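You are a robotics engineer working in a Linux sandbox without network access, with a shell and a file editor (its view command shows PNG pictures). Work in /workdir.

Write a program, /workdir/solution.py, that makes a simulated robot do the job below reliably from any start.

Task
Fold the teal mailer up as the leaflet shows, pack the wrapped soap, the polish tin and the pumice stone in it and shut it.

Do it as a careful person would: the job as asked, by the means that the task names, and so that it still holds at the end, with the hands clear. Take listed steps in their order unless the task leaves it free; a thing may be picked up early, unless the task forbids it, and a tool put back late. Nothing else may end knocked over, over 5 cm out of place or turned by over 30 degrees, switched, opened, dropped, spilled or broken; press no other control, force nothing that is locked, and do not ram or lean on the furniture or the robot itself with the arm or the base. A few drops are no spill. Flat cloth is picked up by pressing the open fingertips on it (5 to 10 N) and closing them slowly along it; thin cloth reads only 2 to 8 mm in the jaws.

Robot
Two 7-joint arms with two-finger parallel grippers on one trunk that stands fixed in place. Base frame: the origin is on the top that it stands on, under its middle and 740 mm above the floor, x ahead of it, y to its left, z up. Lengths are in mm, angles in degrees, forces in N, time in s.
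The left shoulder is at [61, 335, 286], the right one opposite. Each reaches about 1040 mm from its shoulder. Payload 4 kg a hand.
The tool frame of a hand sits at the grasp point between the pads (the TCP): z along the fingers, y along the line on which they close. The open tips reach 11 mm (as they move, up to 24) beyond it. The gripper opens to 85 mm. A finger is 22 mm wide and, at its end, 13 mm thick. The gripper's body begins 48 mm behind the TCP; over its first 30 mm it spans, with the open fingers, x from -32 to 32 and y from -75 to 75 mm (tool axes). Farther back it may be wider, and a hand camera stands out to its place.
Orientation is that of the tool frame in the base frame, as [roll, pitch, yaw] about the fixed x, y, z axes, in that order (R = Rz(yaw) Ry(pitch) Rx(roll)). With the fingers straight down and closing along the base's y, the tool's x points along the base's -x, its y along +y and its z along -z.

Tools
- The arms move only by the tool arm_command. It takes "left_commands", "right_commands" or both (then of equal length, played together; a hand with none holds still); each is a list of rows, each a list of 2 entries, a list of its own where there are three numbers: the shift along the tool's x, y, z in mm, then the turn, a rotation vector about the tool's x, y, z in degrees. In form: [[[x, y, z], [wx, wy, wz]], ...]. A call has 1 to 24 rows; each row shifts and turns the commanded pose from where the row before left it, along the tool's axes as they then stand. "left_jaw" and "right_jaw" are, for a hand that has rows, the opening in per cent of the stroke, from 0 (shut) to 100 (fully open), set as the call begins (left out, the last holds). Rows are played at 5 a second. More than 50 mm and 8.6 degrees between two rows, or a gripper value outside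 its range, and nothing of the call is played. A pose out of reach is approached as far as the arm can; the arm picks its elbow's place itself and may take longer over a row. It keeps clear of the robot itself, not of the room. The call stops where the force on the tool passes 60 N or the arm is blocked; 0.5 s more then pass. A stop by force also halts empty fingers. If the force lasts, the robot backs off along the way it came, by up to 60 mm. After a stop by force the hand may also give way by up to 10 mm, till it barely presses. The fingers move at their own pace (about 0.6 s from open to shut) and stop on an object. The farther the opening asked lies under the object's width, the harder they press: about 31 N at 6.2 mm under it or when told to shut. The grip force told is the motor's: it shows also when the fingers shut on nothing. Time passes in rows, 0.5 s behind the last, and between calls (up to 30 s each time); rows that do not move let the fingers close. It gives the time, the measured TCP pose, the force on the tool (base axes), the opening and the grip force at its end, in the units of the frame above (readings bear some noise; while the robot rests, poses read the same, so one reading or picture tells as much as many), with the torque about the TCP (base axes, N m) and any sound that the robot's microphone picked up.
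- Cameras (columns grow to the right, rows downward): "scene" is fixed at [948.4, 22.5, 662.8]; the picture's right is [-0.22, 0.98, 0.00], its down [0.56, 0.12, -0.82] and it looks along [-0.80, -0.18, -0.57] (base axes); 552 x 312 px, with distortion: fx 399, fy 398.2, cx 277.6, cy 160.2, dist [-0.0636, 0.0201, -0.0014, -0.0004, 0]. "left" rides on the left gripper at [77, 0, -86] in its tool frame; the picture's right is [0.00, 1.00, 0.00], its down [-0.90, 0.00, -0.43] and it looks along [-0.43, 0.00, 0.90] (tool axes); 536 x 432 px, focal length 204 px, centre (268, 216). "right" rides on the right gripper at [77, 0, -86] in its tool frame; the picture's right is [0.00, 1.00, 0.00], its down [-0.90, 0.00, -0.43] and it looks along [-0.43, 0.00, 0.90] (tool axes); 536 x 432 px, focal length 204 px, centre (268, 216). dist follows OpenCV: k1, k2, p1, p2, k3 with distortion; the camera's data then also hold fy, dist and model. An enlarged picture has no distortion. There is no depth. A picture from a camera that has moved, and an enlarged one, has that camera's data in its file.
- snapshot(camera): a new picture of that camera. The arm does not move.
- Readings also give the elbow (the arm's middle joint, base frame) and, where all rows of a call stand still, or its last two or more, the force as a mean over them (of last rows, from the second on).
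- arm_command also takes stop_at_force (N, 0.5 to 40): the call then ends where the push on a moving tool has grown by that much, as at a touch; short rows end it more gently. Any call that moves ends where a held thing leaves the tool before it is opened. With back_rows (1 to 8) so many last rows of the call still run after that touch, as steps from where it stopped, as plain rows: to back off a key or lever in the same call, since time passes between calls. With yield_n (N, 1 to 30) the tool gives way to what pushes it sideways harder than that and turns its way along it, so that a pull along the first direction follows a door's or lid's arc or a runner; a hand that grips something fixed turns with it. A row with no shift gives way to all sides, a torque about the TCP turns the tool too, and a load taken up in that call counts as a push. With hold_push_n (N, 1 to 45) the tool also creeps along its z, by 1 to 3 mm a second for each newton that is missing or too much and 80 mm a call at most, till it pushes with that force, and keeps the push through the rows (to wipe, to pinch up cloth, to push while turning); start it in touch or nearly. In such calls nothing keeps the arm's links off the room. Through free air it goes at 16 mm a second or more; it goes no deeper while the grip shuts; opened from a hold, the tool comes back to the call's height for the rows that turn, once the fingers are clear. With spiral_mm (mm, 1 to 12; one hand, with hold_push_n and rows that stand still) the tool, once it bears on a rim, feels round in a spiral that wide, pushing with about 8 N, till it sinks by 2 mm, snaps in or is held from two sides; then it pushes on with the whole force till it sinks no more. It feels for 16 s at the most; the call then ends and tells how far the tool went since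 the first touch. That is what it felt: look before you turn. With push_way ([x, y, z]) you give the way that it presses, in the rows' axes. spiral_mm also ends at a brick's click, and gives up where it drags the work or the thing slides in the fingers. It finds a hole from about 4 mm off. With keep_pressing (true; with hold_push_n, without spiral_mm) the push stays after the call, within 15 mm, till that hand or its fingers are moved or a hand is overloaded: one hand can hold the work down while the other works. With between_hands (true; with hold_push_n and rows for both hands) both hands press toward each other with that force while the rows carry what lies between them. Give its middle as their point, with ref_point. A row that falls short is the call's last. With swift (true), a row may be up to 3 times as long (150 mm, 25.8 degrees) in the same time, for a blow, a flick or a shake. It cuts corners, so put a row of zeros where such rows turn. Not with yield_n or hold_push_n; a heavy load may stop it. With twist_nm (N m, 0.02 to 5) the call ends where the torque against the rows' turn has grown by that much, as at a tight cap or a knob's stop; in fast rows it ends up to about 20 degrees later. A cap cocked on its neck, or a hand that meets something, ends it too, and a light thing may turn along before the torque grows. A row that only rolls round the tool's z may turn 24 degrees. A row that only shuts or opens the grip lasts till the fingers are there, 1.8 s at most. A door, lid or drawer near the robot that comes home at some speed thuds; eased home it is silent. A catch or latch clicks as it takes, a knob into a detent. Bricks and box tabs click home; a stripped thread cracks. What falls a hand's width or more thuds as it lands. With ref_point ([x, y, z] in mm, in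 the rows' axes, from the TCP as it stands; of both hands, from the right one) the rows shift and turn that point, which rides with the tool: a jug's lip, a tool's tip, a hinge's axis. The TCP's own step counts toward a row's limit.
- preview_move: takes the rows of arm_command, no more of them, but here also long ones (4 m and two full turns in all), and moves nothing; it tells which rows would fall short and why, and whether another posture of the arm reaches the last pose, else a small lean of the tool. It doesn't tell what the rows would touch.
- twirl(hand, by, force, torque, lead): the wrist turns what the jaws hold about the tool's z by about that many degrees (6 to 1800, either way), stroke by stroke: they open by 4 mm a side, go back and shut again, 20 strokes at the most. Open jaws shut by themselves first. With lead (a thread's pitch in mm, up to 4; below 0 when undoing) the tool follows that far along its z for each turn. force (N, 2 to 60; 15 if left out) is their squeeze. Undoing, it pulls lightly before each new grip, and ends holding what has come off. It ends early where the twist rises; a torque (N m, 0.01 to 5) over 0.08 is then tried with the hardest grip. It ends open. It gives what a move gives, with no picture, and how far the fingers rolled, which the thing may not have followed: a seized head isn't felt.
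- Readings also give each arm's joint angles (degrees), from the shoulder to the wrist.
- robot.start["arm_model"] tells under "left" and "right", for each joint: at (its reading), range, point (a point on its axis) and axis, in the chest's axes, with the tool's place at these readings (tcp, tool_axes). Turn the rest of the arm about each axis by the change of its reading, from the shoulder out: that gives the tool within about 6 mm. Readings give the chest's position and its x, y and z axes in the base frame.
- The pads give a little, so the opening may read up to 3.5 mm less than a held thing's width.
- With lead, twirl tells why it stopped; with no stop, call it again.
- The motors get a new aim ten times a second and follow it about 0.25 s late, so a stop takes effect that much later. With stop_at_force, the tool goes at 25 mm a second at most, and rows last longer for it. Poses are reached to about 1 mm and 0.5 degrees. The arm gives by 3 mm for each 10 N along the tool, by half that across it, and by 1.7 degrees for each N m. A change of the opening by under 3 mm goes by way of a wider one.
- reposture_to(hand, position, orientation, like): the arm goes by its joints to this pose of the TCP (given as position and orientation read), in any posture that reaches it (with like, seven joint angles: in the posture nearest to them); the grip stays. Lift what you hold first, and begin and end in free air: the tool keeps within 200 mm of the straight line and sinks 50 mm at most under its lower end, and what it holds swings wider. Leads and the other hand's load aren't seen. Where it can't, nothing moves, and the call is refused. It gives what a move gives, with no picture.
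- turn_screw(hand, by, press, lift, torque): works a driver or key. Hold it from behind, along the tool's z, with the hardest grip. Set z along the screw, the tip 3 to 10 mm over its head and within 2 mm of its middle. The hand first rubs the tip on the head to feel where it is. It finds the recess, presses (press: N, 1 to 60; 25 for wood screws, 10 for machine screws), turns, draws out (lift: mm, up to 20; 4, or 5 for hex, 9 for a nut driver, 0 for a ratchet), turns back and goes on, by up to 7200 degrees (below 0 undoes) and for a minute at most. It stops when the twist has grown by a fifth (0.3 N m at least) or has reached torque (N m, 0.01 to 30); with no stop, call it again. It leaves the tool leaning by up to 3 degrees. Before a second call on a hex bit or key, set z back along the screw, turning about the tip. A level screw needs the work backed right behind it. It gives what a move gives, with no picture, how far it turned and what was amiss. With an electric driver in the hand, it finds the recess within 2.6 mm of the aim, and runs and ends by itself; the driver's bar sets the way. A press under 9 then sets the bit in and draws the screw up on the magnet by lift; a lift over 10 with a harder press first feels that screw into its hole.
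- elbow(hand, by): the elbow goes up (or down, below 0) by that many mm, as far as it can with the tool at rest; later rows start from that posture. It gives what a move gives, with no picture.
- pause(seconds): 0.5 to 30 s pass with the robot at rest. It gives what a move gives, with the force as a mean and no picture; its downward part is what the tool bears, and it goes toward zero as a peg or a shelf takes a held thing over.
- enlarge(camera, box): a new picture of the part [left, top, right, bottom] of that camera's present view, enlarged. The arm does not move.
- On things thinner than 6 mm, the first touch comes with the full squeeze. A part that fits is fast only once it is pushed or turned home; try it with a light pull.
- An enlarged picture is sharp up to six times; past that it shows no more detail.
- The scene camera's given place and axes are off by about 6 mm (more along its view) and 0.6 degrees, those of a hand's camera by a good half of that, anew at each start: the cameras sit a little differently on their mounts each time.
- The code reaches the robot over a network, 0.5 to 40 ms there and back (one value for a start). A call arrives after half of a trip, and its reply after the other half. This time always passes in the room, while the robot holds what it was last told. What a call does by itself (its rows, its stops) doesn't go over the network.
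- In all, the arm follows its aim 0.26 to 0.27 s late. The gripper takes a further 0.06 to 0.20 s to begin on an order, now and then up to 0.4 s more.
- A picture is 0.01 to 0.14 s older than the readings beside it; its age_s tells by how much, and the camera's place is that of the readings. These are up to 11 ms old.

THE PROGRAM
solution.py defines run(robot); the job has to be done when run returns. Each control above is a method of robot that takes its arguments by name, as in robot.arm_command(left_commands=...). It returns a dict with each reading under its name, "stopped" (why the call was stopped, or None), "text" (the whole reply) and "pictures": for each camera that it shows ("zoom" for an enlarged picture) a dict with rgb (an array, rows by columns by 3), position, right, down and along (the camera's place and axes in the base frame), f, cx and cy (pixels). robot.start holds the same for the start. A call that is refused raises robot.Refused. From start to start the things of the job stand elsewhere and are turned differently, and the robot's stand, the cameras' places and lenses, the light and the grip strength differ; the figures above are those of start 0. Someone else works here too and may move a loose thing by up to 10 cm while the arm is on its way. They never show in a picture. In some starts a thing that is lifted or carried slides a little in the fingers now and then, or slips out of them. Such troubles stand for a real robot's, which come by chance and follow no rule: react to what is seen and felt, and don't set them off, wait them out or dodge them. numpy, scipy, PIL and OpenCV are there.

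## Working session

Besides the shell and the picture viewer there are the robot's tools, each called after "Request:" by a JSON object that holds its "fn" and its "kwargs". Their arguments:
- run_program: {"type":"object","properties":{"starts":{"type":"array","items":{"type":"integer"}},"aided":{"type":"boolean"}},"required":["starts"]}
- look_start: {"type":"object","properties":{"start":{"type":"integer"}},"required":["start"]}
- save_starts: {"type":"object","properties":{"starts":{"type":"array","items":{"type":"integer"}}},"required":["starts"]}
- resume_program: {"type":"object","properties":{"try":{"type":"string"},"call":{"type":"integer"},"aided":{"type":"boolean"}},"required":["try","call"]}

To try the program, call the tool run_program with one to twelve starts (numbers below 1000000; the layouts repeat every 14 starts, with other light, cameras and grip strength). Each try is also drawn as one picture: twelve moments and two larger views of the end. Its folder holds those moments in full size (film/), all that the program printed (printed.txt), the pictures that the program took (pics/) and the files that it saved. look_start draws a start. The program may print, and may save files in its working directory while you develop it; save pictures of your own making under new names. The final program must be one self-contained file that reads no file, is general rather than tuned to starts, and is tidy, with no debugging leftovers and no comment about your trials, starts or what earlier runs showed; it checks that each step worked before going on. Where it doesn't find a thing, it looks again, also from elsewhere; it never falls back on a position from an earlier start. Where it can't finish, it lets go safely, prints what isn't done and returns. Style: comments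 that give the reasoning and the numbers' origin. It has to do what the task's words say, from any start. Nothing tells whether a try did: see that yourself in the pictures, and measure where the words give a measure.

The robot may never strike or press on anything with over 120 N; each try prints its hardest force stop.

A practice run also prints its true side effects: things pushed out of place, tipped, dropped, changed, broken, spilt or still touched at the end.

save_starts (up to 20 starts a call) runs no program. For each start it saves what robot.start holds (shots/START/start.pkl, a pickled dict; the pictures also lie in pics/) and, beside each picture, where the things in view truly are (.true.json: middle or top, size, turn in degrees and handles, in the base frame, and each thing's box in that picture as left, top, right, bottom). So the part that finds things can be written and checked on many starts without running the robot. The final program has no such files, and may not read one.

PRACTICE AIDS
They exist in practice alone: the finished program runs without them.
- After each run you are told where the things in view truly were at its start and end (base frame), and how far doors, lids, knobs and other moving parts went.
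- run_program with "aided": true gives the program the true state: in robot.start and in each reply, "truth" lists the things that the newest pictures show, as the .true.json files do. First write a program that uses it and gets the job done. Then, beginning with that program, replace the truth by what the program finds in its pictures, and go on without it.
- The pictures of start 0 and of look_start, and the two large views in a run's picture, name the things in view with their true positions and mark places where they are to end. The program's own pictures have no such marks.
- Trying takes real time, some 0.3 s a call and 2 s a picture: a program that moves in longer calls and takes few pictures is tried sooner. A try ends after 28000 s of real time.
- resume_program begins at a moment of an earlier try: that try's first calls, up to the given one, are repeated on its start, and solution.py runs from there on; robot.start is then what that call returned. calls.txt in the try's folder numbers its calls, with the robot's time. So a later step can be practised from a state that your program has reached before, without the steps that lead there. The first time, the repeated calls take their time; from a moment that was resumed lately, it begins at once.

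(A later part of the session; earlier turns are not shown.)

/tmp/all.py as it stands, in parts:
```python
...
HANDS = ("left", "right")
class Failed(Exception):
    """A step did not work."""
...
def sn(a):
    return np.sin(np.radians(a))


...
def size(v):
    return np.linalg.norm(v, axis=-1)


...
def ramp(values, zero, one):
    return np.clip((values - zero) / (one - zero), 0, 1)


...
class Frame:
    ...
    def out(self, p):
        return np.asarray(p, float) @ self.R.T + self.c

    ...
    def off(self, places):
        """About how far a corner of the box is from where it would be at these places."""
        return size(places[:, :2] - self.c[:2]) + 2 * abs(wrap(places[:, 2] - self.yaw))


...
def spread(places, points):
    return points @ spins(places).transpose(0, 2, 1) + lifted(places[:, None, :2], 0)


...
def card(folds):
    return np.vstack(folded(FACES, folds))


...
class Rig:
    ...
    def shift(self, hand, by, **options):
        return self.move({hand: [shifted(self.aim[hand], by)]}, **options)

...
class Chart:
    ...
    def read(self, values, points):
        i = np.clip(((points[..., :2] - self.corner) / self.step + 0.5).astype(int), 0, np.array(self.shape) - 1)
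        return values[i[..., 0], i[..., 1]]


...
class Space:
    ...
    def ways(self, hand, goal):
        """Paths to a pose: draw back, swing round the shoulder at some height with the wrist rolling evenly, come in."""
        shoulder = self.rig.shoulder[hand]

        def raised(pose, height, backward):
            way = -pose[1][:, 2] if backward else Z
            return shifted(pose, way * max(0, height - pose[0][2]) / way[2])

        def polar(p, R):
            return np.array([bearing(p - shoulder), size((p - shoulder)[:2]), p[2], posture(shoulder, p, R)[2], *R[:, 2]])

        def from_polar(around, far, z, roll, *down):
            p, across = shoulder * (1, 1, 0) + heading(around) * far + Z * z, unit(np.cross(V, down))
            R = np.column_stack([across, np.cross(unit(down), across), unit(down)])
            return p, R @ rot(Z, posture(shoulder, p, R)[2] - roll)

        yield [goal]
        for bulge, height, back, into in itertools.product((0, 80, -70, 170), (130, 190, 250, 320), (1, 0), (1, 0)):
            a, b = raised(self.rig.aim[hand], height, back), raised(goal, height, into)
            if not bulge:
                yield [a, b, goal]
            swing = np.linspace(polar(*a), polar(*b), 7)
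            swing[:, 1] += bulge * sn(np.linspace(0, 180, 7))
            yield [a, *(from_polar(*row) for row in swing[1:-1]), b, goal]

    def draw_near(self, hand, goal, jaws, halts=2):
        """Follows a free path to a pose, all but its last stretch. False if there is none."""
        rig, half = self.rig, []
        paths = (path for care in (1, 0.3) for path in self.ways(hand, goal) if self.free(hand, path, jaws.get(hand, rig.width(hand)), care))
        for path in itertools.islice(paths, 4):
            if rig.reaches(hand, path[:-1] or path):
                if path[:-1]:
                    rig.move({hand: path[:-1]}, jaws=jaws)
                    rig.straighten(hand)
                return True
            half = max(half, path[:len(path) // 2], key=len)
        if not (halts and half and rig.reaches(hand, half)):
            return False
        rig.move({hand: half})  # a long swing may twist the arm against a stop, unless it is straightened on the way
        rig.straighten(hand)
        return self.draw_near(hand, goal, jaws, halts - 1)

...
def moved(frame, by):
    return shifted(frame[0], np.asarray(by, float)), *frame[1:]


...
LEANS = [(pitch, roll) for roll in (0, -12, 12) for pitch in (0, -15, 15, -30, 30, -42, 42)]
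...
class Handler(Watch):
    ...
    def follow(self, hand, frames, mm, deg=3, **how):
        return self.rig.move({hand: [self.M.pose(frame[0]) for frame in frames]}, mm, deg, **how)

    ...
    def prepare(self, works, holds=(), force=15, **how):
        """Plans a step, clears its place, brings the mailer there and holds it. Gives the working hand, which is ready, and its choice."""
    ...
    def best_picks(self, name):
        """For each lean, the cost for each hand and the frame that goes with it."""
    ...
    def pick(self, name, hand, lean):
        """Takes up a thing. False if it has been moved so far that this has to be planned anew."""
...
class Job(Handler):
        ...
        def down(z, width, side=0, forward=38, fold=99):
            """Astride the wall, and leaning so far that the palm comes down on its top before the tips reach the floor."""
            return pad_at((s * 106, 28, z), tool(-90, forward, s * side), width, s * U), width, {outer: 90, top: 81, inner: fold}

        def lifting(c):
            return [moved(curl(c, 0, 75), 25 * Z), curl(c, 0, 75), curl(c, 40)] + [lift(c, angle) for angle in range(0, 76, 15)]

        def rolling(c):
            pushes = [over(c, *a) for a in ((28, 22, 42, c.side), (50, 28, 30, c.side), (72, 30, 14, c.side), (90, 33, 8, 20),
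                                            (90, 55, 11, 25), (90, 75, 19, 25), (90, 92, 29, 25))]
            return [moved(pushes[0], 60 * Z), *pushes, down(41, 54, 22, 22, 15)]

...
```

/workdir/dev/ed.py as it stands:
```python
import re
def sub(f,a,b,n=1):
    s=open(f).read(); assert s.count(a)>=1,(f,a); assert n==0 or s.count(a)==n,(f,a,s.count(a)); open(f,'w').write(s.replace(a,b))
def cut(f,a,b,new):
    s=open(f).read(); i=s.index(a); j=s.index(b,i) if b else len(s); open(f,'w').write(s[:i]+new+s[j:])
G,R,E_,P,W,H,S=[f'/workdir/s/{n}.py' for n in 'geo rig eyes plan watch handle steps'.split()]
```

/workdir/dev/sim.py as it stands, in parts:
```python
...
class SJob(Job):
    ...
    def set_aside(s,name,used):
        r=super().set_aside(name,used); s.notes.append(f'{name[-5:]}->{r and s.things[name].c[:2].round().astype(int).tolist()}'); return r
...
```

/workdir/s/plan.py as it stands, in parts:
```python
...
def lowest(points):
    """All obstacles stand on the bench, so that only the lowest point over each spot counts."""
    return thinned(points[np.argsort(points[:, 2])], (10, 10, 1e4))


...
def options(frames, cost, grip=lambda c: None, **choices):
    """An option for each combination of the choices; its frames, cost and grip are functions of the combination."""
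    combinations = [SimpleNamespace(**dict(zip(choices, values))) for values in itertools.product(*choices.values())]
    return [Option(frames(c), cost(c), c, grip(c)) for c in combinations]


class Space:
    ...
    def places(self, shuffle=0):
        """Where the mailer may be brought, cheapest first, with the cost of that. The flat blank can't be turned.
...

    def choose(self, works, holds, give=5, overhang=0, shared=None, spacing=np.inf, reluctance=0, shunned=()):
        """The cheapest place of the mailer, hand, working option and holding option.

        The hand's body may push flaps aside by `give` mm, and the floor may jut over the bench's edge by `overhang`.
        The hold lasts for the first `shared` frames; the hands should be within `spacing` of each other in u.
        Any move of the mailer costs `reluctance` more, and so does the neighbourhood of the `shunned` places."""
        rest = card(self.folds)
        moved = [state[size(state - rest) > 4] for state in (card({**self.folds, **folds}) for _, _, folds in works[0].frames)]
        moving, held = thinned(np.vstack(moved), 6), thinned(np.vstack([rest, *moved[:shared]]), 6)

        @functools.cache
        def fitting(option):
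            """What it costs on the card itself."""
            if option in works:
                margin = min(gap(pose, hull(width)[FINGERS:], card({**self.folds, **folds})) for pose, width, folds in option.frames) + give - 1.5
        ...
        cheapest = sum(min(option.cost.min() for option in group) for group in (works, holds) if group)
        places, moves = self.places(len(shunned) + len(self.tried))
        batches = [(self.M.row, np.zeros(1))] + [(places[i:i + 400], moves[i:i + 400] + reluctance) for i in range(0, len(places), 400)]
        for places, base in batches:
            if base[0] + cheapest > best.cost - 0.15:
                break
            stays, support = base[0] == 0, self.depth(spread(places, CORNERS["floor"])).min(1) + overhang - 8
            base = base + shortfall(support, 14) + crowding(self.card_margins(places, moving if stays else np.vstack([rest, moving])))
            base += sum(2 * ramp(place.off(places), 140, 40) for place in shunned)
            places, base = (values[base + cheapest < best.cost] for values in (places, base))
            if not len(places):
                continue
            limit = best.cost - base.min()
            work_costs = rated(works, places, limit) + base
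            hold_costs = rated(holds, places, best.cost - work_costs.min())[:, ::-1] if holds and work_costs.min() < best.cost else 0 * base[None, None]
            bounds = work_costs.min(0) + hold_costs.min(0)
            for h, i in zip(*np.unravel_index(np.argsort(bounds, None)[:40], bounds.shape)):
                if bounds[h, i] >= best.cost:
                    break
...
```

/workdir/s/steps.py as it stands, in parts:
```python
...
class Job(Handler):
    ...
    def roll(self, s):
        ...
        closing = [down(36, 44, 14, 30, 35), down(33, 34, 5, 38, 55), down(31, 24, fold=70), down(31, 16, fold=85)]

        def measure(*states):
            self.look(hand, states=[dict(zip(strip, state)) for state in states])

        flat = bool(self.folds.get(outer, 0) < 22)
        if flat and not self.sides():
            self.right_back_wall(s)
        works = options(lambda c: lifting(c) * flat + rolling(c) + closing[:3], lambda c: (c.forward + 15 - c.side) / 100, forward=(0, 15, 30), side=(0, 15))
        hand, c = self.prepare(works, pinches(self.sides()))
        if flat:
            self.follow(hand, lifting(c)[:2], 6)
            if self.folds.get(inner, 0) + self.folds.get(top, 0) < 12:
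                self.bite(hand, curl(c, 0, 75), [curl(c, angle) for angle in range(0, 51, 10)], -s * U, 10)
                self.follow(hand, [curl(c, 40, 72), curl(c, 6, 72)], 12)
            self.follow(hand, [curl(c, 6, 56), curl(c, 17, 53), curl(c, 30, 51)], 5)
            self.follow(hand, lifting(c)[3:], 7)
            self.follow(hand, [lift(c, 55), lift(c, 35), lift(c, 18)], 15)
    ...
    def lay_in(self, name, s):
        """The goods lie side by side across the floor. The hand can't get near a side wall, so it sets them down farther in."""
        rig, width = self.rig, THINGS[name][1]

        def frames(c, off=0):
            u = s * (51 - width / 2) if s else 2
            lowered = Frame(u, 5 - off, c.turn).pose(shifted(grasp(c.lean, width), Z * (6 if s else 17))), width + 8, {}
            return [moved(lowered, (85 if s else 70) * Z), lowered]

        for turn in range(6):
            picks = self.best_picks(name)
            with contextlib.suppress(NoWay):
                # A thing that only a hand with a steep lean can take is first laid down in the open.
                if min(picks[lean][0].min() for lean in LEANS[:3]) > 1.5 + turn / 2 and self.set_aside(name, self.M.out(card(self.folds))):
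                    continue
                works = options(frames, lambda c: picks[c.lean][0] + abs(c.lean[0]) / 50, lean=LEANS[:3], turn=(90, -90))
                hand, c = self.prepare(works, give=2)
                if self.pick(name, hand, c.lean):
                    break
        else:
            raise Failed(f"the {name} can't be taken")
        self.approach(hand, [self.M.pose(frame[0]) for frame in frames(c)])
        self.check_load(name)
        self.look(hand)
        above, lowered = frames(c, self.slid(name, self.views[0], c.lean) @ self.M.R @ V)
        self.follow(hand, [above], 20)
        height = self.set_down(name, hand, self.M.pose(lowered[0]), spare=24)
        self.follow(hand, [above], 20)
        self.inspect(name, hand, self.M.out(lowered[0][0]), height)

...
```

```bash
cd /workdir && python3 - <<'EOF'
exec(open('dev/ed.py').read())
sub(P,'spacing=np.inf, reluctance=0, shunned=()):','spacing=np.inf, reluctance=0, shunned=(), exposed=()):')
sub(P,'''and so does the neighbourhood of the `shunned` places."""''','''and so does the neighbourhood of the `shunned` places.
        The card should leave room for a hand over the `exposed` points."""''')
sub(P,'''            base += sum(2 * ramp(place.off(places), 140, 40) for place in shunned)
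''','''            base += sum(2 * ramp(place.off(places), 140, 40) for place in shunned)
            base += sum(2 * ramp(size(spread(places, lowest(rest))[..., :2] - point[:2]).min(1), 90, 0) for point in exposed)
''')
cut(S,'''        for turn in range(6):
            picks = self.best_picks(name)''','''        else:
            raise Failed(f"the {name} can't be taken")''','''        for turn in range(8):
            picks, before = self.best_picks(name), self.M
            works = options(frames, lambda c: np.minimum(picks[c.lean][0], 6) + abs(c.lean[0]) / 50, lean=LEANS[:3], turn=(90, -90))
            with contextlib.suppress(NoWay):
                hand, c = self.prepare(works, give=2, exposed=[thing.c for thing in self.things.values() if thing])
                cost = picks[c.lean][0][HANDS.index(hand)]
                # A thing that only a hand with a steep lean can take is first laid down in the open.
                if self.M is not before or cost > 1.5 + turn / 2 and self.set_aside(name, self.M.out(card(self.folds))):
                    continue
                if cost < np.inf and self.pick(name, hand, c.lean):
                    break
''')
EOF
./simall "075_start16:4" "13" -t | cut -c1-200; cut -c1-220 /tmp/oB | tail -32
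```

```text
== layout 075_start16:4 [ 193. -390.  102.]
  fold the back wall     2.21 l 14s carryR(0.7)->[296, -261, 0] carryR(0.1)->[252, -248, 11]
  ll the first side wall 1.09 l 13s  soap->[10, -610] carryR(0.5)->[322, -237, 90] carryR(-0.2)->[283, -190, 90] carryR(0.0)->[284, -310, 90]
NO WAY left from [114. -55.  66.] 180 to [ 283. -286.  117.] -180 [-0.3 -0.  -1. ] partner [ 441. -550.  270.] [ 0.  0. -1.] None [ 283.3 -261.5   90.5]
NO WAY left from [114. -55.  66.] 180 to [ 283. -286.  117.] -180 [-0.3 -0.  -1. ] partner [ 192. -823.  270.] [ 0.  0. -1.] None [ 283.3 -261.5   90.5]
Could not pack the polish tin: the left hand finds no way
  pack the polish tin    1.70 l 4s carryR(0.2)->[283, -262, 90] NOWAYl:lay_in NOWAYl:lay_in
  cpu 81 robot 653
== layout 13 [ 270. -368.   89.]
  pack the polish tin    2.02 r 1s
NO WAY left from [ 110. -130.   67.] 45 to [ 287. -313.  114.] 0 [ 0.  0. -1.] partner [ 192. -823.  270.] [ 0.  0. -1.] None [ 292.  -314.6   89.5]
NO WAY left from [ 110. -130.   67.] 45 to [ 287. -313.  114.] 0 [ 0.  0. -1.] partner [ 192. -823.  270.] [ 0.  0. -1.] None [ 292.  -314.6   89.5]
Could not pack the pumice stone: the left hand finds no way
  pack the pumice stone  0.30 l 5s stone->[110, -130] NOWAYl:lay_in NOWAYl:lay_in
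NO WAY left from [ 110. -130.   67.] 45 to [ 287. -313.  114.] 180 [ 0.  0. -1.] partner [ 192. -823.  270.] [ 0.  0. -1.] None [ 292.  -314.6   89.5]
NO WAY left from [ 110. -130.   67.] 45 to [ 287. -313.  114.] 180 [ 0.  0. -1.] partner [ 192. -823.  270.] [ 0.  0. -1.] None [ 292.  -314.6   89.5]
Could not pack the pumice stone: the left hand finds no way
  pack the pumice stone  0.62 l 2s NOWAYl:lay_in NOWAYl:lay_in
  cpu 70 robot 687
  ll the first side wall 1.16 l 12s carryR(0.2)->[317, -435, 120] carryR(-0.2)->[252, -458, 120] carryR(0.4)->[304, -435, 90] carryR(0.0)->[292, -315, 90]
  ld the second back ear 1.43 r 4s
  pack the polish tin    2.02 r 1s
NO WAY left from [ 110. -130.   67.] 45 to [ 287. -313.  114.] 0 [ 0.  0. -1.] partner [ 192. -823.  270.] [ 0.  0. -1.] None [ 292.  -314.6   89.5]
   slack 26(36,26)@0.9 mast 106(106,159)@0.0 mast's foot 31(31,203)@0.0 arm 75(106,124)@0.4 card -11(9,30)@0.3 hand 30(30,30)@0.0
   slack 7(36,26)@0.8 mast 106(106,159)@0.0 mast's foot 31(31,203)@0.0 arm 83(106,124)@0.5 card 9(9,30)@0.0 hand 30(30,30)@0.0
   slack -12(36,26)@0.8 mast 106(106,159)@0.0 mast's foot 31(31,203)@0.0 arm 87(106,124)@0.5 card 9(9,30)@0.0 hand 30(30,30)@0.0
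   slack -41(36,26)@0.7 mast 106(106,159)@0.0 mast's foot 31(31,203)@0.0 arm 106(106,124)@0.0 card 9(9,30)@0.0 hand 30(30,30)@0.0
NO WAY left from [ 110. -130.   67.] 45 to [ 287. -313.  114.] 0 [ 0.  0. -1.] partner [ 192. -823.  270.] [ 0.  0. -1.] None [ 292.  -314.6   89.5]
   slack 26(36,26)@0.9 mast 106(106,159)@0.0 mast's foot 31(31,203)@0.0 arm 75(106,124)@0.4 card -11(9,30)@0.3 hand 30(30,30)@0.0
   slack 7(36,26)@0.8 mast 106(106,159)@0.0 mast's foot 31(31,203)@0.0 arm 83(106,124)@0.5 card 9(9,30)@0.0 hand 30(30,30)@0.0
   slack -12(36,26)@0.8 mast 106(106,159)@0.0 mast's foot 31(31,203)@0.0 arm 87(106,124)@0.5 card 9(9,30)@0.0 hand 30(30,30)@0.0
   slack -41(36,26)@0.7 mast 106(106,159)@0.0 mast's foot 31(31,203)@0.0 arm 106(106,124)@0.0 card 9(9,30)@0.0 hand 30(30,30)@0.0
Could not pack the pumice stone: the left hand finds no way
  pack the pumice stone  0.30 l 5s stone->[110, -130] NOWAYl:lay_in NOWAYl:lay_in
NO WAY left from [ 110. -130.   67.] 45 to [ 287. -313.  114.] 180 [ 0.  0. -1.] partner [ 192. -823.  270.] [ 0.  0. -1.] None [ 292.  -314.6   89.5]
   slack -15(36,26)@0.5 mast 106(106,159)@0.0 mast's foot 31(31,203)@0.0 arm 75(106,124)@0.4 card -11(9,30)@0.4 hand 30(30,30)@0.0
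   slack -15(36,26)@0.5 mast 106(106,159)@0.0 mast's foot 31(31,203)@0.0 arm 83(106,124)@0.5 card 1(9,30)@0.5 hand 30(30,30)@0.0
   slack -12(36,26)@0.8 mast 106(106,159)@0.0 feet 28(87,76)@0.5 arm 87(106,124)@0.5 card 9(9,30)@0.0 hand 30(30,30)@0.0
   slack -41(36,26)@0.7 mast 106(106,159)@0.0 mast's foot 31(31,203)@0.0 arm 106(106,124)@0.0 card 9(9,30)@0.0 hand 30(30,30)@0.0
NO WAY left from [ 110. -130.   67.] 45 to [ 287. -313.  114.] 180 [ 0.  0. -1.] partner [ 192. -823.  270.] [ 0.  0. -1.] None [ 292.  -314.6   89.5]
   slack -15(36,26)@0.5 mast 106(106,159)@0.0 mast's foot 31(31,203)@0.0 arm 75(106,124)@0.4 card -11(9,30)@0.4 hand 30(30,30)@0.0
   slack -15(36,26)@0.5 mast 106(106,159)@0.0 mast's foot 31(31,203)@0.0 arm 83(106,124)@0.5 card 1(9,30)@0.5 hand 30(30,30)@0.0
   slack -12(36,26)@0.8 mast 106(106,159)@0.0 feet 28(87,76)@0.5 arm 87(106,124)@0.5 card 9(9,30)@0.0 hand 30(30,30)@0.0
   slack -41(36,26)@0.7 mast 106(106,159)@0.0 mast's foot 31(31,203)@0.0 arm 106(106,124)@0.0 card 9(9,30)@0.0 hand 30(30,30)@0.0
Could not pack the pumice stone: the left hand finds no way
  pack the pumice stone  0.62 l 2s NOWAYl:lay_in NOWAYl:lay_in
  fold the first wing    0.76 l 3s carryR(0.2)->[280, -170, 90]
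  fold the second wing   0.48 l 3s carryR(0.2)->[241, -146, 0]
  fold the tuck flap     0.80 r 4s carryR(0.1)->[241, -146, 60]
  shut the lid           0.40 l 3s carryL(0.2)->[242, -98, 120]
  cpu 70 robot 687
```

```bash
cd /workdir && python3 - <<'EOF'
exec(open('dev/ed.py').read())
cut(P,'''        yield [goal]
''','''    def draw_near(''','''        def swing(heights, backward, bulge):
            a, b = map(raised, (self.rig.aim[hand], goal), heights, backward)
            rows = np.linspace(polar(*a), polar(*b), 7) + np.outer(sn(np.linspace(0, 180, 7)), (*bulge, 0, 0, 0, 0))
            return [a, *(from_polar(*row) for row in rows[1:-1]), b, goal]

        yield [goal]
        for bulge, height, *backward in itertools.product((0, 80, -70, 170), (130, 190, 250, 320), (1, 0), (1, 0)):
            path = swing((height, height), backward, (0, bulge, 0))
            yield from [path[:1] + path[-2:], path][bool(bulge):]
        rng = np.random.default_rng(0)  # at the limit of its reach, the arm gets round the lid by few ways only
        for _ in range(80):
            yield swing(rng.uniform(90, 300, 2), rng.integers(0, 2, 2), rng.uniform((-20, -120, 0), (20, 120, 70)))

''')
EOF
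./simall "075_start16:4 0 6" "13 2 7" | cut -c1-200; grep -B2 -A2 '!!' /tmp/oA /tmp/oB | cut -c1-150; for n in $(grep -ho '!! .*' /tmp/oA /tmp/oB | awk '{print $NF}' | sort -u); do sed -n ${n}p /tmp/all.py; done
```

```text
== layout 075_start16:4 [ 193. -390.  102.]
  fold the back wall     2.21 l 15s carryR(0.7)->[296, -261, 0] carryR(0.1)->[252, -248, 11]
  ll the first side wall 1.09 l 12s  soap->[10, -610] carryR(0.5)->[322, -237, 90] carryR(-0.2)->[283, -190, 90] carryR(0.0)->[284, -310, 90]
  cpu 71 robot 624
== layout 0 [ 136. -167.   48.]
  fold the front wall    1.68 r 11s  soap->[150, 230] carryL(0.2)->[196, -137, 48]
  cpu 86 robot 662
== layout 6 [ 164. -127.   28.]
  raise the back wall    0.86 r 25s  soap->[190, 250] carryL(0.7)->[206, -107, 120] carryL(0.0)->[302, -67, 135]
  cpu 87 robot 687
== layout 13 [ 270. -368.   89.]
  pack the polish tin    2.02 r 1s
  pack the pumice stone  0.30 l 2s stone->[110, -130]
  cpu 62 robot 649
== layout 2 [ 203. -387.   98.]
  lift the front wall    2.00 l 3s
  fold the back wall     0.86 l 18s stone->[190, -50] carryR(0.6)->[276, -290, 0] carryR(-0.2)->[258, -204, -5]
      !! slack left -21 roll 1832
  cpu 79 robot 686
== layout 7 [ 166. -194.   46.]
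  fold the front wall    2.14 r 6s carryL(0.2)->[226, -179, 46]
  raise the back wall    0.82 r 27s stone->[230, 150] carryL(0.7)->[254, -152, 105] carryL(0.0)->[312, -75, 135]
  pack the wrapped soap  0.28 r 1s  soap->[70, 130]
  cpu 116 robot 701
/tmp/oB-  ld the first front ear 0.32 l 6s carryR(0.6)->[314, -339, 75] carryR(0.0)->[288, -387, 90]
/tmp/oB-  old the first back ear 1.43 l 3s
/tmp/oB:      !! slack left -21 roll 1832
/tmp/oB-  ll the first side wall 1.87 l 16s carryR(0.6)->[340, -315, 75] carryL(0.4)->[238, -170, 0] carryR(0.8)->[314, -339, 60] carryR(0.0)->[275, -
/tmp/oB-  ld the second back ear 1.36 r 4s
        rig.shift(hand, -80 * rig.aim[hand][1][:, 2], mm=20)
```

```bash
cd /workdir && python3 - <<'EOF'
exec(open('dev/ed.py').read())
sub(S,'''        works = options(lambda c: lifting(c) * flat + rolling(c) + closing[:3], lambda c: (c.forward + 15 - c.side) / 100, forward=(0, 15, 30), side=(0, 15))
''','''        away = moved(down(10, 44), -80 * closing[-1][0][1][:, 2])
        works = options(lambda c: lifting(c) * flat + rolling(c) + closing[:3] + [away], lambda c: (c.forward + 15 - c.side) / 100,
                        forward=(0, 15, 30), side=(0, 15))
''')
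sub(S,'''        rig.shift(hand, -80 * rig.aim[hand][1][:, 2], mm=20)
''','''        self.follow(hand, [away], 20)
''')
EOF
./b; (./simall "2 1 3 8 9" "5 4 10 11 12" > /tmp/simall.txt 2>&1 &)
```

```text
built
```

Request:
{"fn": "run_program", "kwargs": {"starts": [16,5,6], "aided": true}}

```text
start 16: the program ran to its end; ended at 587 s after 499 calls; force stops 0; side effects: none; picture: runs/076_start16/film.png
truly, at the start (base frame, mm): teal mailer middle [203.0, -388.0, 2.0], turned 98.0 degrees; wrapped soap middle [284.0, -67.0, 9.0], turned 178.0 degrees; teal mailer inside top [199.0, -388.0, 3.0], turned 98.0 degrees; polish tin middle [112.0, -52.0, 9.0], turned -25.0 degrees; terminal cap middle [295.0, 95.0, 13.0], turned 90.0 degrees; ball finial middle [298.0, -738.0, 17.0], turned 90.0 degrees; tall peg middle [225.0, -738.0, 59.0], turned 90.0 degrees; heating element middle [155.0, 95.0, 68.0], turned 90.0 degrees; terminal cap middle [295.0, 150.0, 13.0], turned 90.0 degrees; clamp bar middle [232.0, 123.0, 14.0], turned 90.0 degrees; teal mailer right front ear middle [270.0, -252.0, 2.0], turned to -0.0 degrees (shut 90.0, open 0.0); teal mailer left front ear middle [306.0, -499.0, 2.0], turned to -0.0 degrees (shut 90.0, open 0.0); ball finial middle [298.0, -798.0, 17.0], turned 90.0 degrees; tall peg middle [225.0, -795.0, 59.0], turned 90.0 degrees; teal mailer right inner wall middle [174.0, -189.0, 2.0], turned to 0.0 degrees (shut 90.0, open 0.0); teal mailer left inner wall middle [232.0, -587.0, 2.0], turned to 0.0 degrees (shut 90.0, open 0.0)
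truly, at the end (base frame, mm): teal mailer middle [253.0, -191.0, 2.0], turned -4.0 degrees; teal mailer inside top [253.0, -187.0, 3.0], turned -4.0 degrees; polish tin middle [112.0, -52.0, 9.0], turned -25.0 degrees; tall peg middle [160.0, -795.0, 59.0], turned 90.0 degrees; tall peg middle [225.0, -795.0, 59.0], turned 90.0 degrees; tall peg middle [160.0, -738.0, 59.0], turned 90.0 degrees; tall peg middle [225.0, -738.0, 59.0], turned 90.0 degrees; cutlery pot middle [62.0, -772.0, 48.0], turned 90.0 degrees; terminal cap middle [295.0, 150.0, 13.0], turned 90.0 degrees; brass thumb nut middle [295.0, 215.0, 18.0], turned 90.0 degrees; teal mailer tuck flap middle [261.0, -76.0, 164.0], turned to 65.4 degrees (shut 90.0, open 0.0); terminal cap middle [295.0, 95.0, 13.0], turned 90.0 degrees; ball finial middle [298.0, -798.0, 17.0], turned 90.0 degrees; teal mailer right lid wing middle [375.0, -79.0, 94.0], turned to 0.1 degrees (shut 90.0, open 0.0); ball finial middle [298.0, -738.0, 17.0], turned 90.0 degrees; clamp bar middle [232.0, 123.0, 14.0], turned 90.0 degrees
truly, parts that move: teal mailer right front ear turns from 90 (shut) to 0 (open) degrees: -0 at the start, -21.6 to -0 on the way, -8.3 at the end; teal mailer left front ear turns from 90 (shut) to 0 (open) degrees: -0 at the start, -21.6 to -0 on the way, -8.3 at the end; teal mailer right inner wall turns from 90 (shut) to 0 (open) degrees: 0 at the start, 0 to 0 on the way, -0 at the end; teal mailer left inner wall turns from 90 (shut) to 0 (open) degrees: 0 at the start, 0 to 0 on the way, -0 at the end; teal mailer right outer wall turns from 90 (shut) to 0 (open) degrees: -0 at the start, -0.1 to 2.3 on the way, 0.1 at the end; teal mailer right wall top turns from 90 (shut) to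 0 (open) degrees: 0 at the start, 0 to 0 on the way, -0 at the end; teal mailer front wall turns from 90 (shut) to 0 (open) degrees: 0 at the start, 0 to 144.2 on the way, 69.3 at the end; teal mailer right back ear turns from 90 (shut) to 0 (open) degrees: 0 at the start, 0 to 0.2 on the way, 0.1 at the end
Could not fold the back wall: the flap is not between the fingers
Could not fold the back wall: there is no room for it
Could not fold the back wall: the flap is not between the fingers
Could not fold the back wall: the flap is not between the fingers
Not done: fold the back wall, fold the first front ear, fold the first back ear, roll the first side wall, fold the second front ear, fold the second back ear, roll the second side wall, pack the wrapped soap, push the wrapped soap aside, pack the polish tin, push the polish tin aside, pack the pumice stone, fold the first wing, fold the second wing, shut the lid
calls 499 pics 82 t 587 cpu 79

start 5: the program ran to its end; ended at 1013 s after 747 calls; force stops 0; side effects: none; picture: runs/076_start5/film.png
truly, at the start (base frame, mm): teal mailer middle [237.0, 22.0, 2.0], turned 84.0 degrees; wrapped soap middle [290.0, 308.0, 9.0], turned 90.0 degrees; teal mailer inside top [233.0, 23.0, 3.0], turned 84.0 degrees; polish tin middle [185.0, 332.0, 9.0], turned -50.0 degrees; pumice stone middle [4.0, 232.0, 9.0], turned -155.0 degrees; teal mailer front wall middle [323.0, 14.0, 2.0], turned to 0.0 degrees (shut 90.0, open 0.0); brass thumb nut middle [345.0, 565.0, 18.0], turned 90.0 degrees; terminal cap middle [345.0, 500.0, 13.0], turned 90.0 degrees; terminal cap middle [345.0, 445.0, 13.0], turned 90.0 degrees; teal mailer right front ear middle [334.0, 138.0, 2.0], turned to -0.0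 degrees (shut 90.0, open 0.0); teal mailer left front ear middle [310.0, -110.0, 2.0], turned to -0.0 degrees (shut 90.0, open 0.0); clamp bar middle [282.0, 473.0, 14.0], turned 90.0 degrees; anode seal middle [280.0, 565.0, 16.0], turned 90.0 degrees; heater flange middle [285.0, 695.0, 94.0], turned 90.0 degrees; teal mailer right outer wall middle [250.0, 156.0, 2.0], turned to -0.0 degrees (shut 90.0, open 0.0); teal mailer left outer wall middle [224.0, -111.0, 2.0], turned to -0.0 degrees (shut 90.0, open 0.0)
truly, at the end (base frame, mm): teal mailer middle [250.0, 1.0, 2.0], turned 180.0 degrees; wrapped soap middle [199.0, -9.0, 12.0], turned 90.0 degrees; teal mailer inside top [250.0, -3.0, 3.0], turned 180.0 degrees; polish tin middle [304.0, -11.0, 12.0], turned -109.0 degrees; pumice stone middle [250.0, -6.0, 12.0], turned 89.0 degrees; tall peg middle [275.0, -445.0, 59.0], turned 90.0 degrees; drainer frame middle [275.0, -650.0, 20.0], turned 90.0 degrees; tall peg middle [210.0, -445.0, 59.0], turned 90.0 degrees; heating element middle [205.0, 445.0, 68.0], turned 90.0 degrees; ball finial middle [348.0, -448.0, 17.0], turned 90.0 degrees; clamp bar middle [282.0, 473.0, 14.0], turned 90.0 degrees; brass thumb nut middle [345.0, 565.0, 18.0], turned 90.0 degrees; tall peg middle [275.0, -388.0, 59.0], turned 90.0 degrees; heating element middle [205.0, 510.0, 68.0], turned 90.0 degrees; tall peg middle [210.0, -388.0, 59.0], turned 90.0 degrees; ball finial middle [348.0, -388.0, 17.0], turned 90.0 degrees
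truly, parts that move: teal mailer front wall turns from 90 (shut) to 0 (open) degrees: 0 at the start, 0 to 147 on the way, 89.6 at the end; teal mailer right front ear turns from 90 (shut) to 0 (open) degrees: -0 at the start, -27.9 to 165.7 on the way, 89.5 at the end; teal mailer left front ear turns from 90 (shut) to 0 (open) degrees: -0 at the start, -27.9 to 166.5 on the way, 89.9 at the end; teal mailer right outer wall turns from 90 (shut) to 0 (open) degrees: -0 at the start, -0.1 to 90.5 on the way, 89.6 at the end; teal mailer left outer wall turns from 90 (shut) to 0 (open) degrees: -0 at the start, -1.3 to 90.5 on the way, 89.6 at the end; teal mailer left inner wall turns from 90 (shut) to 0 (open) degrees: 0 at the start, 0 to 110.8 on the way, 96.2 at the end; teal mailer right wall top turns from 90 (shut) to 0 (open) degrees: 0 at the start, -0.3 to 81.3 on the way, 78.2 at the end; teal mailer back wall turns from 90 (shut) to 0 (open) degrees: -0 at the start, -0 to 153.1 on the way, 90.7 at the end
calls 747 pics 148 t 1013 cpu 94

start 6: the program ran to its end; ended at 1407 s after 1093 calls; force stops 0; side effects: none; picture: runs/076_start6/film.png
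truly, at the start (base frame, mm): teal mailer middle [164.0, -127.0, 2.0], turned 28.0 degrees; wrapped soap middle [297.0, 61.0, 9.0], turned -5.0 degrees; teal mailer inside top [162.0, -123.0, 3.0], turned 28.0 degrees; polish tin middle [125.0, 204.0, 9.0], turned -70.0 degrees; pumice stone middle [248.0, 161.0, 9.0], turned -140.0 degrees; rod thermostat middle [350.0, 252.0, 79.0], turned 45.0 degrees; heating element middle [434.0, 216.0, 68.0], turned 45.0 degrees; heating element middle [388.0, 170.0, 68.0], turned 45.0 degrees; anode rod middle [413.0, 308.0, 60.0], turned 45.0 degrees; clamp bar middle [463.0, 136.0, 14.0], turned 45.0 degrees; anode seal middle [526.0, 202.0, 16.0], turned 45.0 degrees; terminal cap middle [526.0, 110.0, 13.0], turned 45.0 degrees; brass thumb nut middle [572.0, 156.0, 18.0], turned 45.0 degrees; terminal cap middle [487.0, 71.0, 13.0], turned 45.0 degrees; heater flange middle [622.0, 291.0, 94.0], turned 45.0 degrees; teal mailer right front ear middle [314.0, -145.0, 2.0], turned to -0.0 degrees (shut 90.0, open 0.0)
truly, at the end (base frame, mm): rod thermostat middle [350.0, 252.0, 79.0], turned 45.0 degrees; anode rod middle [413.0, 308.0, 60.0], turned 45.0 degrees; heating element middle [434.0, 216.0, 68.0], turned 45.0 degrees; heating element middle [388.0, 170.0, 68.0], turned 45.0 degrees; heater flange middle [622.0, 291.0, 94.0], turned 45.0 degrees; heater flange leaflet middle [357.0, 555.0, 133.0], turned 45.0 degrees; clamp bar middle [463.0, 136.0, 14.0], turned 45.0 degrees; teal mailer right front ear middle [363.0, -87.0, 31.0], turned to 89.5 degrees (shut 90.0, open 0.0); teal mailer right wall top middle [373.0, -57.0, 63.0], turned to 82.8 degrees (shut 90.0, open 0.0); teal mailer right outer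 wall middle [377.0, -58.0, 32.0], turned to 89.6 degrees (shut 90.0, open 0.0); teal mailer right inner wall middle [370.0, -56.0, 33.0], turned to 96.4 degrees (shut 90.0, open 0.0); teal mailer right lid wing middle [364.0, -53.0, 38.0], turned to 96.2 degrees (shut 90.0, open 0.0); terminal cap middle [487.0, 71.0, 13.0], turned 45.0 degrees; teal mailer front wall middle [260.0, -78.0, 32.0], turned to 89.1 degrees (shut 90.0, open 0.0); teal mailer tuck flap middle [261.0, -75.0, 31.0], turned to 88.4 degrees (shut 90.0, open 0.0); teal mailer lid middle [279.0, -24.0, 60.0], turned to 91.1 degrees (shut 90.0, open 0.0)
truly, parts that move: teal mailer right front ear turns from 90 (shut) to 0 (open) degrees: -0 at the start, -58.6 to 165.2 on the way, 89.5 at the end; teal mailer right outer wall turns from 90 (shut) to 0 (open) degrees: -0 at the start, -0.5 to 90.5 on the way, 89.6 at the end; teal mailer right wall top turns from 90 (shut) to 0 (open) degrees: 0 at the start, -1 to 86.4 on the way, 82.8 at the end; teal mailer right inner wall turns from 90 (shut) to 0 (open) degrees: 0 at the start, -0.1 to 123.5 on the way, 96.4 at the end; teal mailer right back ear turns from 90 (shut) to 0 (open) degrees: 0 at the start, -19.8 to 164.7 on the way, 89.5 at the end; teal mailer back wall turns from 90 (shut) to 0 (open) degrees: -0 at the start, -0 to 122.9 on the way, 91.3 at the end; teal mailer front wall turns from 90 (shut) to 0 (open) degrees: 0 at the start, 0 to 154.9 on the way, 89.1 at the end; teal mailer right lid wing turns from 90 (shut) to 0 (open) degrees: 0 at the start, 0 to 172 on the way, 96.2 at the end
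Could not lift the front wall: it did not hold
Could not lift the front wall: it did not hold
Could not fold the second wing: a pose was out of reach
calls 1093 pics 197 t 1407 cpu 138
```

```bash
cd /workdir && cat /tmp/simall.txt | grep -v "== lay\|cpu" | cut -c1-150; awk '/=== 5 /{f=1} /=== 7 /{f=0} f' runs/076_start16/log.txt | grep -vE " (travel|settle|bear|take|elbow|let_go|withdraw) |^[0-9]+ (elbow|preview)" | cut -c1-175 | head -60
```

```text
  lift the front wall    2.00 l 3s
  fold the back wall     0.86 l 22s stone->[190, -50] carryR(0.6)->[276, -290, 0] carryR(-0.2)->[258, -204, -5]
  ll the first side wall 7.14 r 61s carryR(0.6)->[340, -315, 75] carryL(0.4)->[238, -170, 0]  soap->False  soap->False  soap->False  soap->False carry
  lift the front wall    2.69 r 4s
  lift the front wall    3.93 r 6s
  pack the polish tin    0.41 r 2s h tin->[270, 270]
  lift the front wall    2.64 l 7s
  lift the front wall    3.21 l 5s
  lift the front wall    2.69 l 4s
  pack the pumice stone  0.00 r 2s stone->[190, 270]
  lift the front wall    2.57 r 12s carryL(0.2)->[242, -36, 87]
  lift the front wall    3.16 l 5s
  lift the front wall    2.68 l 6s
  pack the polish tin    2.38 r 1s
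  lift the front wall    3.78 r 7s
=== 5 fold the back wall call 176 t 221 cpu 32
   plan 2.69 at [ 258.  -357.8  180.5]  right [s=-1 cam=180 sid=15] hold [u=-35 v=-56.5 cam=0 for=0 sid=0] 2.4s
   plan 3.44 at [ 238.7 -199.8   -3.5]  left [s=-1 cam=180 sid=0] hold [u=35 v=-56.5 cam=0 for=0 sid=15] 2.0s
180 238s draw_near R[-101,-344,248] F[0,1,0] w44.1 dM=[0, 1],-0.4    
184 242s draw_near L[-242,335,299] F[0,0,1] w53.4 dM=[0, 1],-0.4    
   see pumice stone [  37. -149.   99.] true [38.0, -148.0, 9.0] -81.0
189 246s pick L[-237,334,42] F[0,-1,0] w53.4 dM=[0, 1],-0.4    
   see pumice stone [  37. -148.   99.] true [38.0, -148.0, 9.0] -81.0
192 247s pick L[-237,335,28] F[0,0,0] w53.4 dM=[0, 1],-0.4    
193 248s pick L[-238,334,5] F[0,-1,0] w53.4 dM=[0, 1],-0.4    
194 250s pick L[-238,334,3] F[0,0,0] w35.9 dM=[0, 1],-0.4    
195 251s pick L[-238,335,44] F[0,0,0] w35.9 dM=[0, 1],-0.4    
197 255s draw_near L[-83,429,106] F[0,0,0] w35.9 dM=[0, 1],-0.4    
202 261s set_down L[-83,428,17] F[1,0,0] w35.9 dM=[0, 1],-0.4    
203 262s set_down L[-83,428,5] F[0,0,0] w35.9 dM=[0, 1],-0.4    
204 264s set_down L[-83,428,6] F[0,-1,0] w44.0 dM=[0, 1],-0.4    
205 265s put L[-82,428,101] F[0,0,0] w44.0 dM=[0, 1],-0.4    
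   plan 2.59 at [ 238.7 -199.8   -3.5]  left [s=-1 cam=180 sid=0] hold [u=70 v=-56.5 cam=0 for=0 sid=15] 1.8s
207 272s draw_near R[68,-55,170] F[-1,0,0] w60.0 dM=[0, 1],-0.4    
   look#211 [ 284.9 -476.6    1.2] dM=[-1, 1],-0.2 share 0.94 fw=73/69 rfe=-9/-8 lfe=-9/-8 bw=39/38 0.1s
215 283s bring (lF[-9,19,16]) R[67,145,31] F[10,-22,3] w17.3 dM=[0, 181],1.8,tilt4 fw=112 bw=44 l=3   
216 284s bring (lF[-2,4,4]) R[62,179,30] F[3,-10,9] w3.1 dM=[-4, 234],0.8 fw=92 tf=96 l=9 bw=32   
   look#218 [ 276.7 -244.3    2.4] dM=[-1, 1],-0.4 share 0.83 fw=93/92 rfe=-3/-8 lfe=-8/-8 bw=38/32 0.2s
   plan 2.25 at [ 251.7 -199.7   -3.5]  left [s=-1 cam=180 sid=15] hold [u=70 v=-56.5 cam=0 for=0 sid=0] 1.8s
221 289s bring (lF[-2,5,8]) R[34,-14,30] F[3,-8,1] w3.1 dM=[-24, 49],-7.4 tf=120 l=10 bw=47   
   look#223 [ 251.8 -197.6   -4.2] dM=[-1, 2],-0.8 share 0.86 fw=94/91 rfe=-1/-8 lfe=-8/-8 bw=40/47 0.1s
   plan 1.68 at [ 251.8 -197.6   -4.2] stay left [s=-1 cam=180 sid=0] hold [u=70 v=-56.5 cam=0 for=0 sid=0] 1.1s
225 296s draw_near L[-113,168,120] F[0,1,1] w60.3 dM=[-2, 5],-0.8 fw=90 l=5 tf=66 bw=65   
226 297s draw_near L[-115,169,121] F[0,0,0] w60.3 dM=[-2, 5],-0.8    
   look#232 [ 249.6 -193.5   -4.9] dM=[0, 2],-0.1 share 0.69 fw=94/90 rfe=-2/-8 lfe=-9/-8 bw=40/64 0.1s
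233 304s fold_back L[-121,59,121] F[-9,9,2] w60.3 (rF[10,-11,2]) dM=[-6, -15],12.9,tilt3 llw=13 row=2 l=41 tf=72   
234 305s pinch_flap L[-116,65,121] F[-2,4,0] w0.0 (rF[2,-3,4]) dM=[-4, -4],4.9,tilt2 llw=0   
FAILED the flap is not between the fingers
245 328s draw_near L[35,81,263] F[0,0,0] w0.0 dM=[1, 3],-0.1    
246 330s draw_near L[89,67,290] F[0,0,1] w0.0 dM=[1, 3],-0.1    
   look#291 [ 251.6 -191.6   -5. ] dM=[-1, 1],-0.0 share 0.86 fw=73/69 rfe=-9/-8 lfe=-9/-8 bw=25/34 l=44/32 tf=60/66 rlw=3/0 4.7s
=== 6 fold the back wall call 291 t 362 cpu 56
FAILED there is no room for it
   look#344 [ 251.4 -191.8   -5. ] dM=[0, 1],-0.0 share 0.92 fw=73/69 rfe=-9/-8 lfe=-9/-8 bw=33/34 l=34/32 tf=67/66 rlw=2/0 4.6s
```

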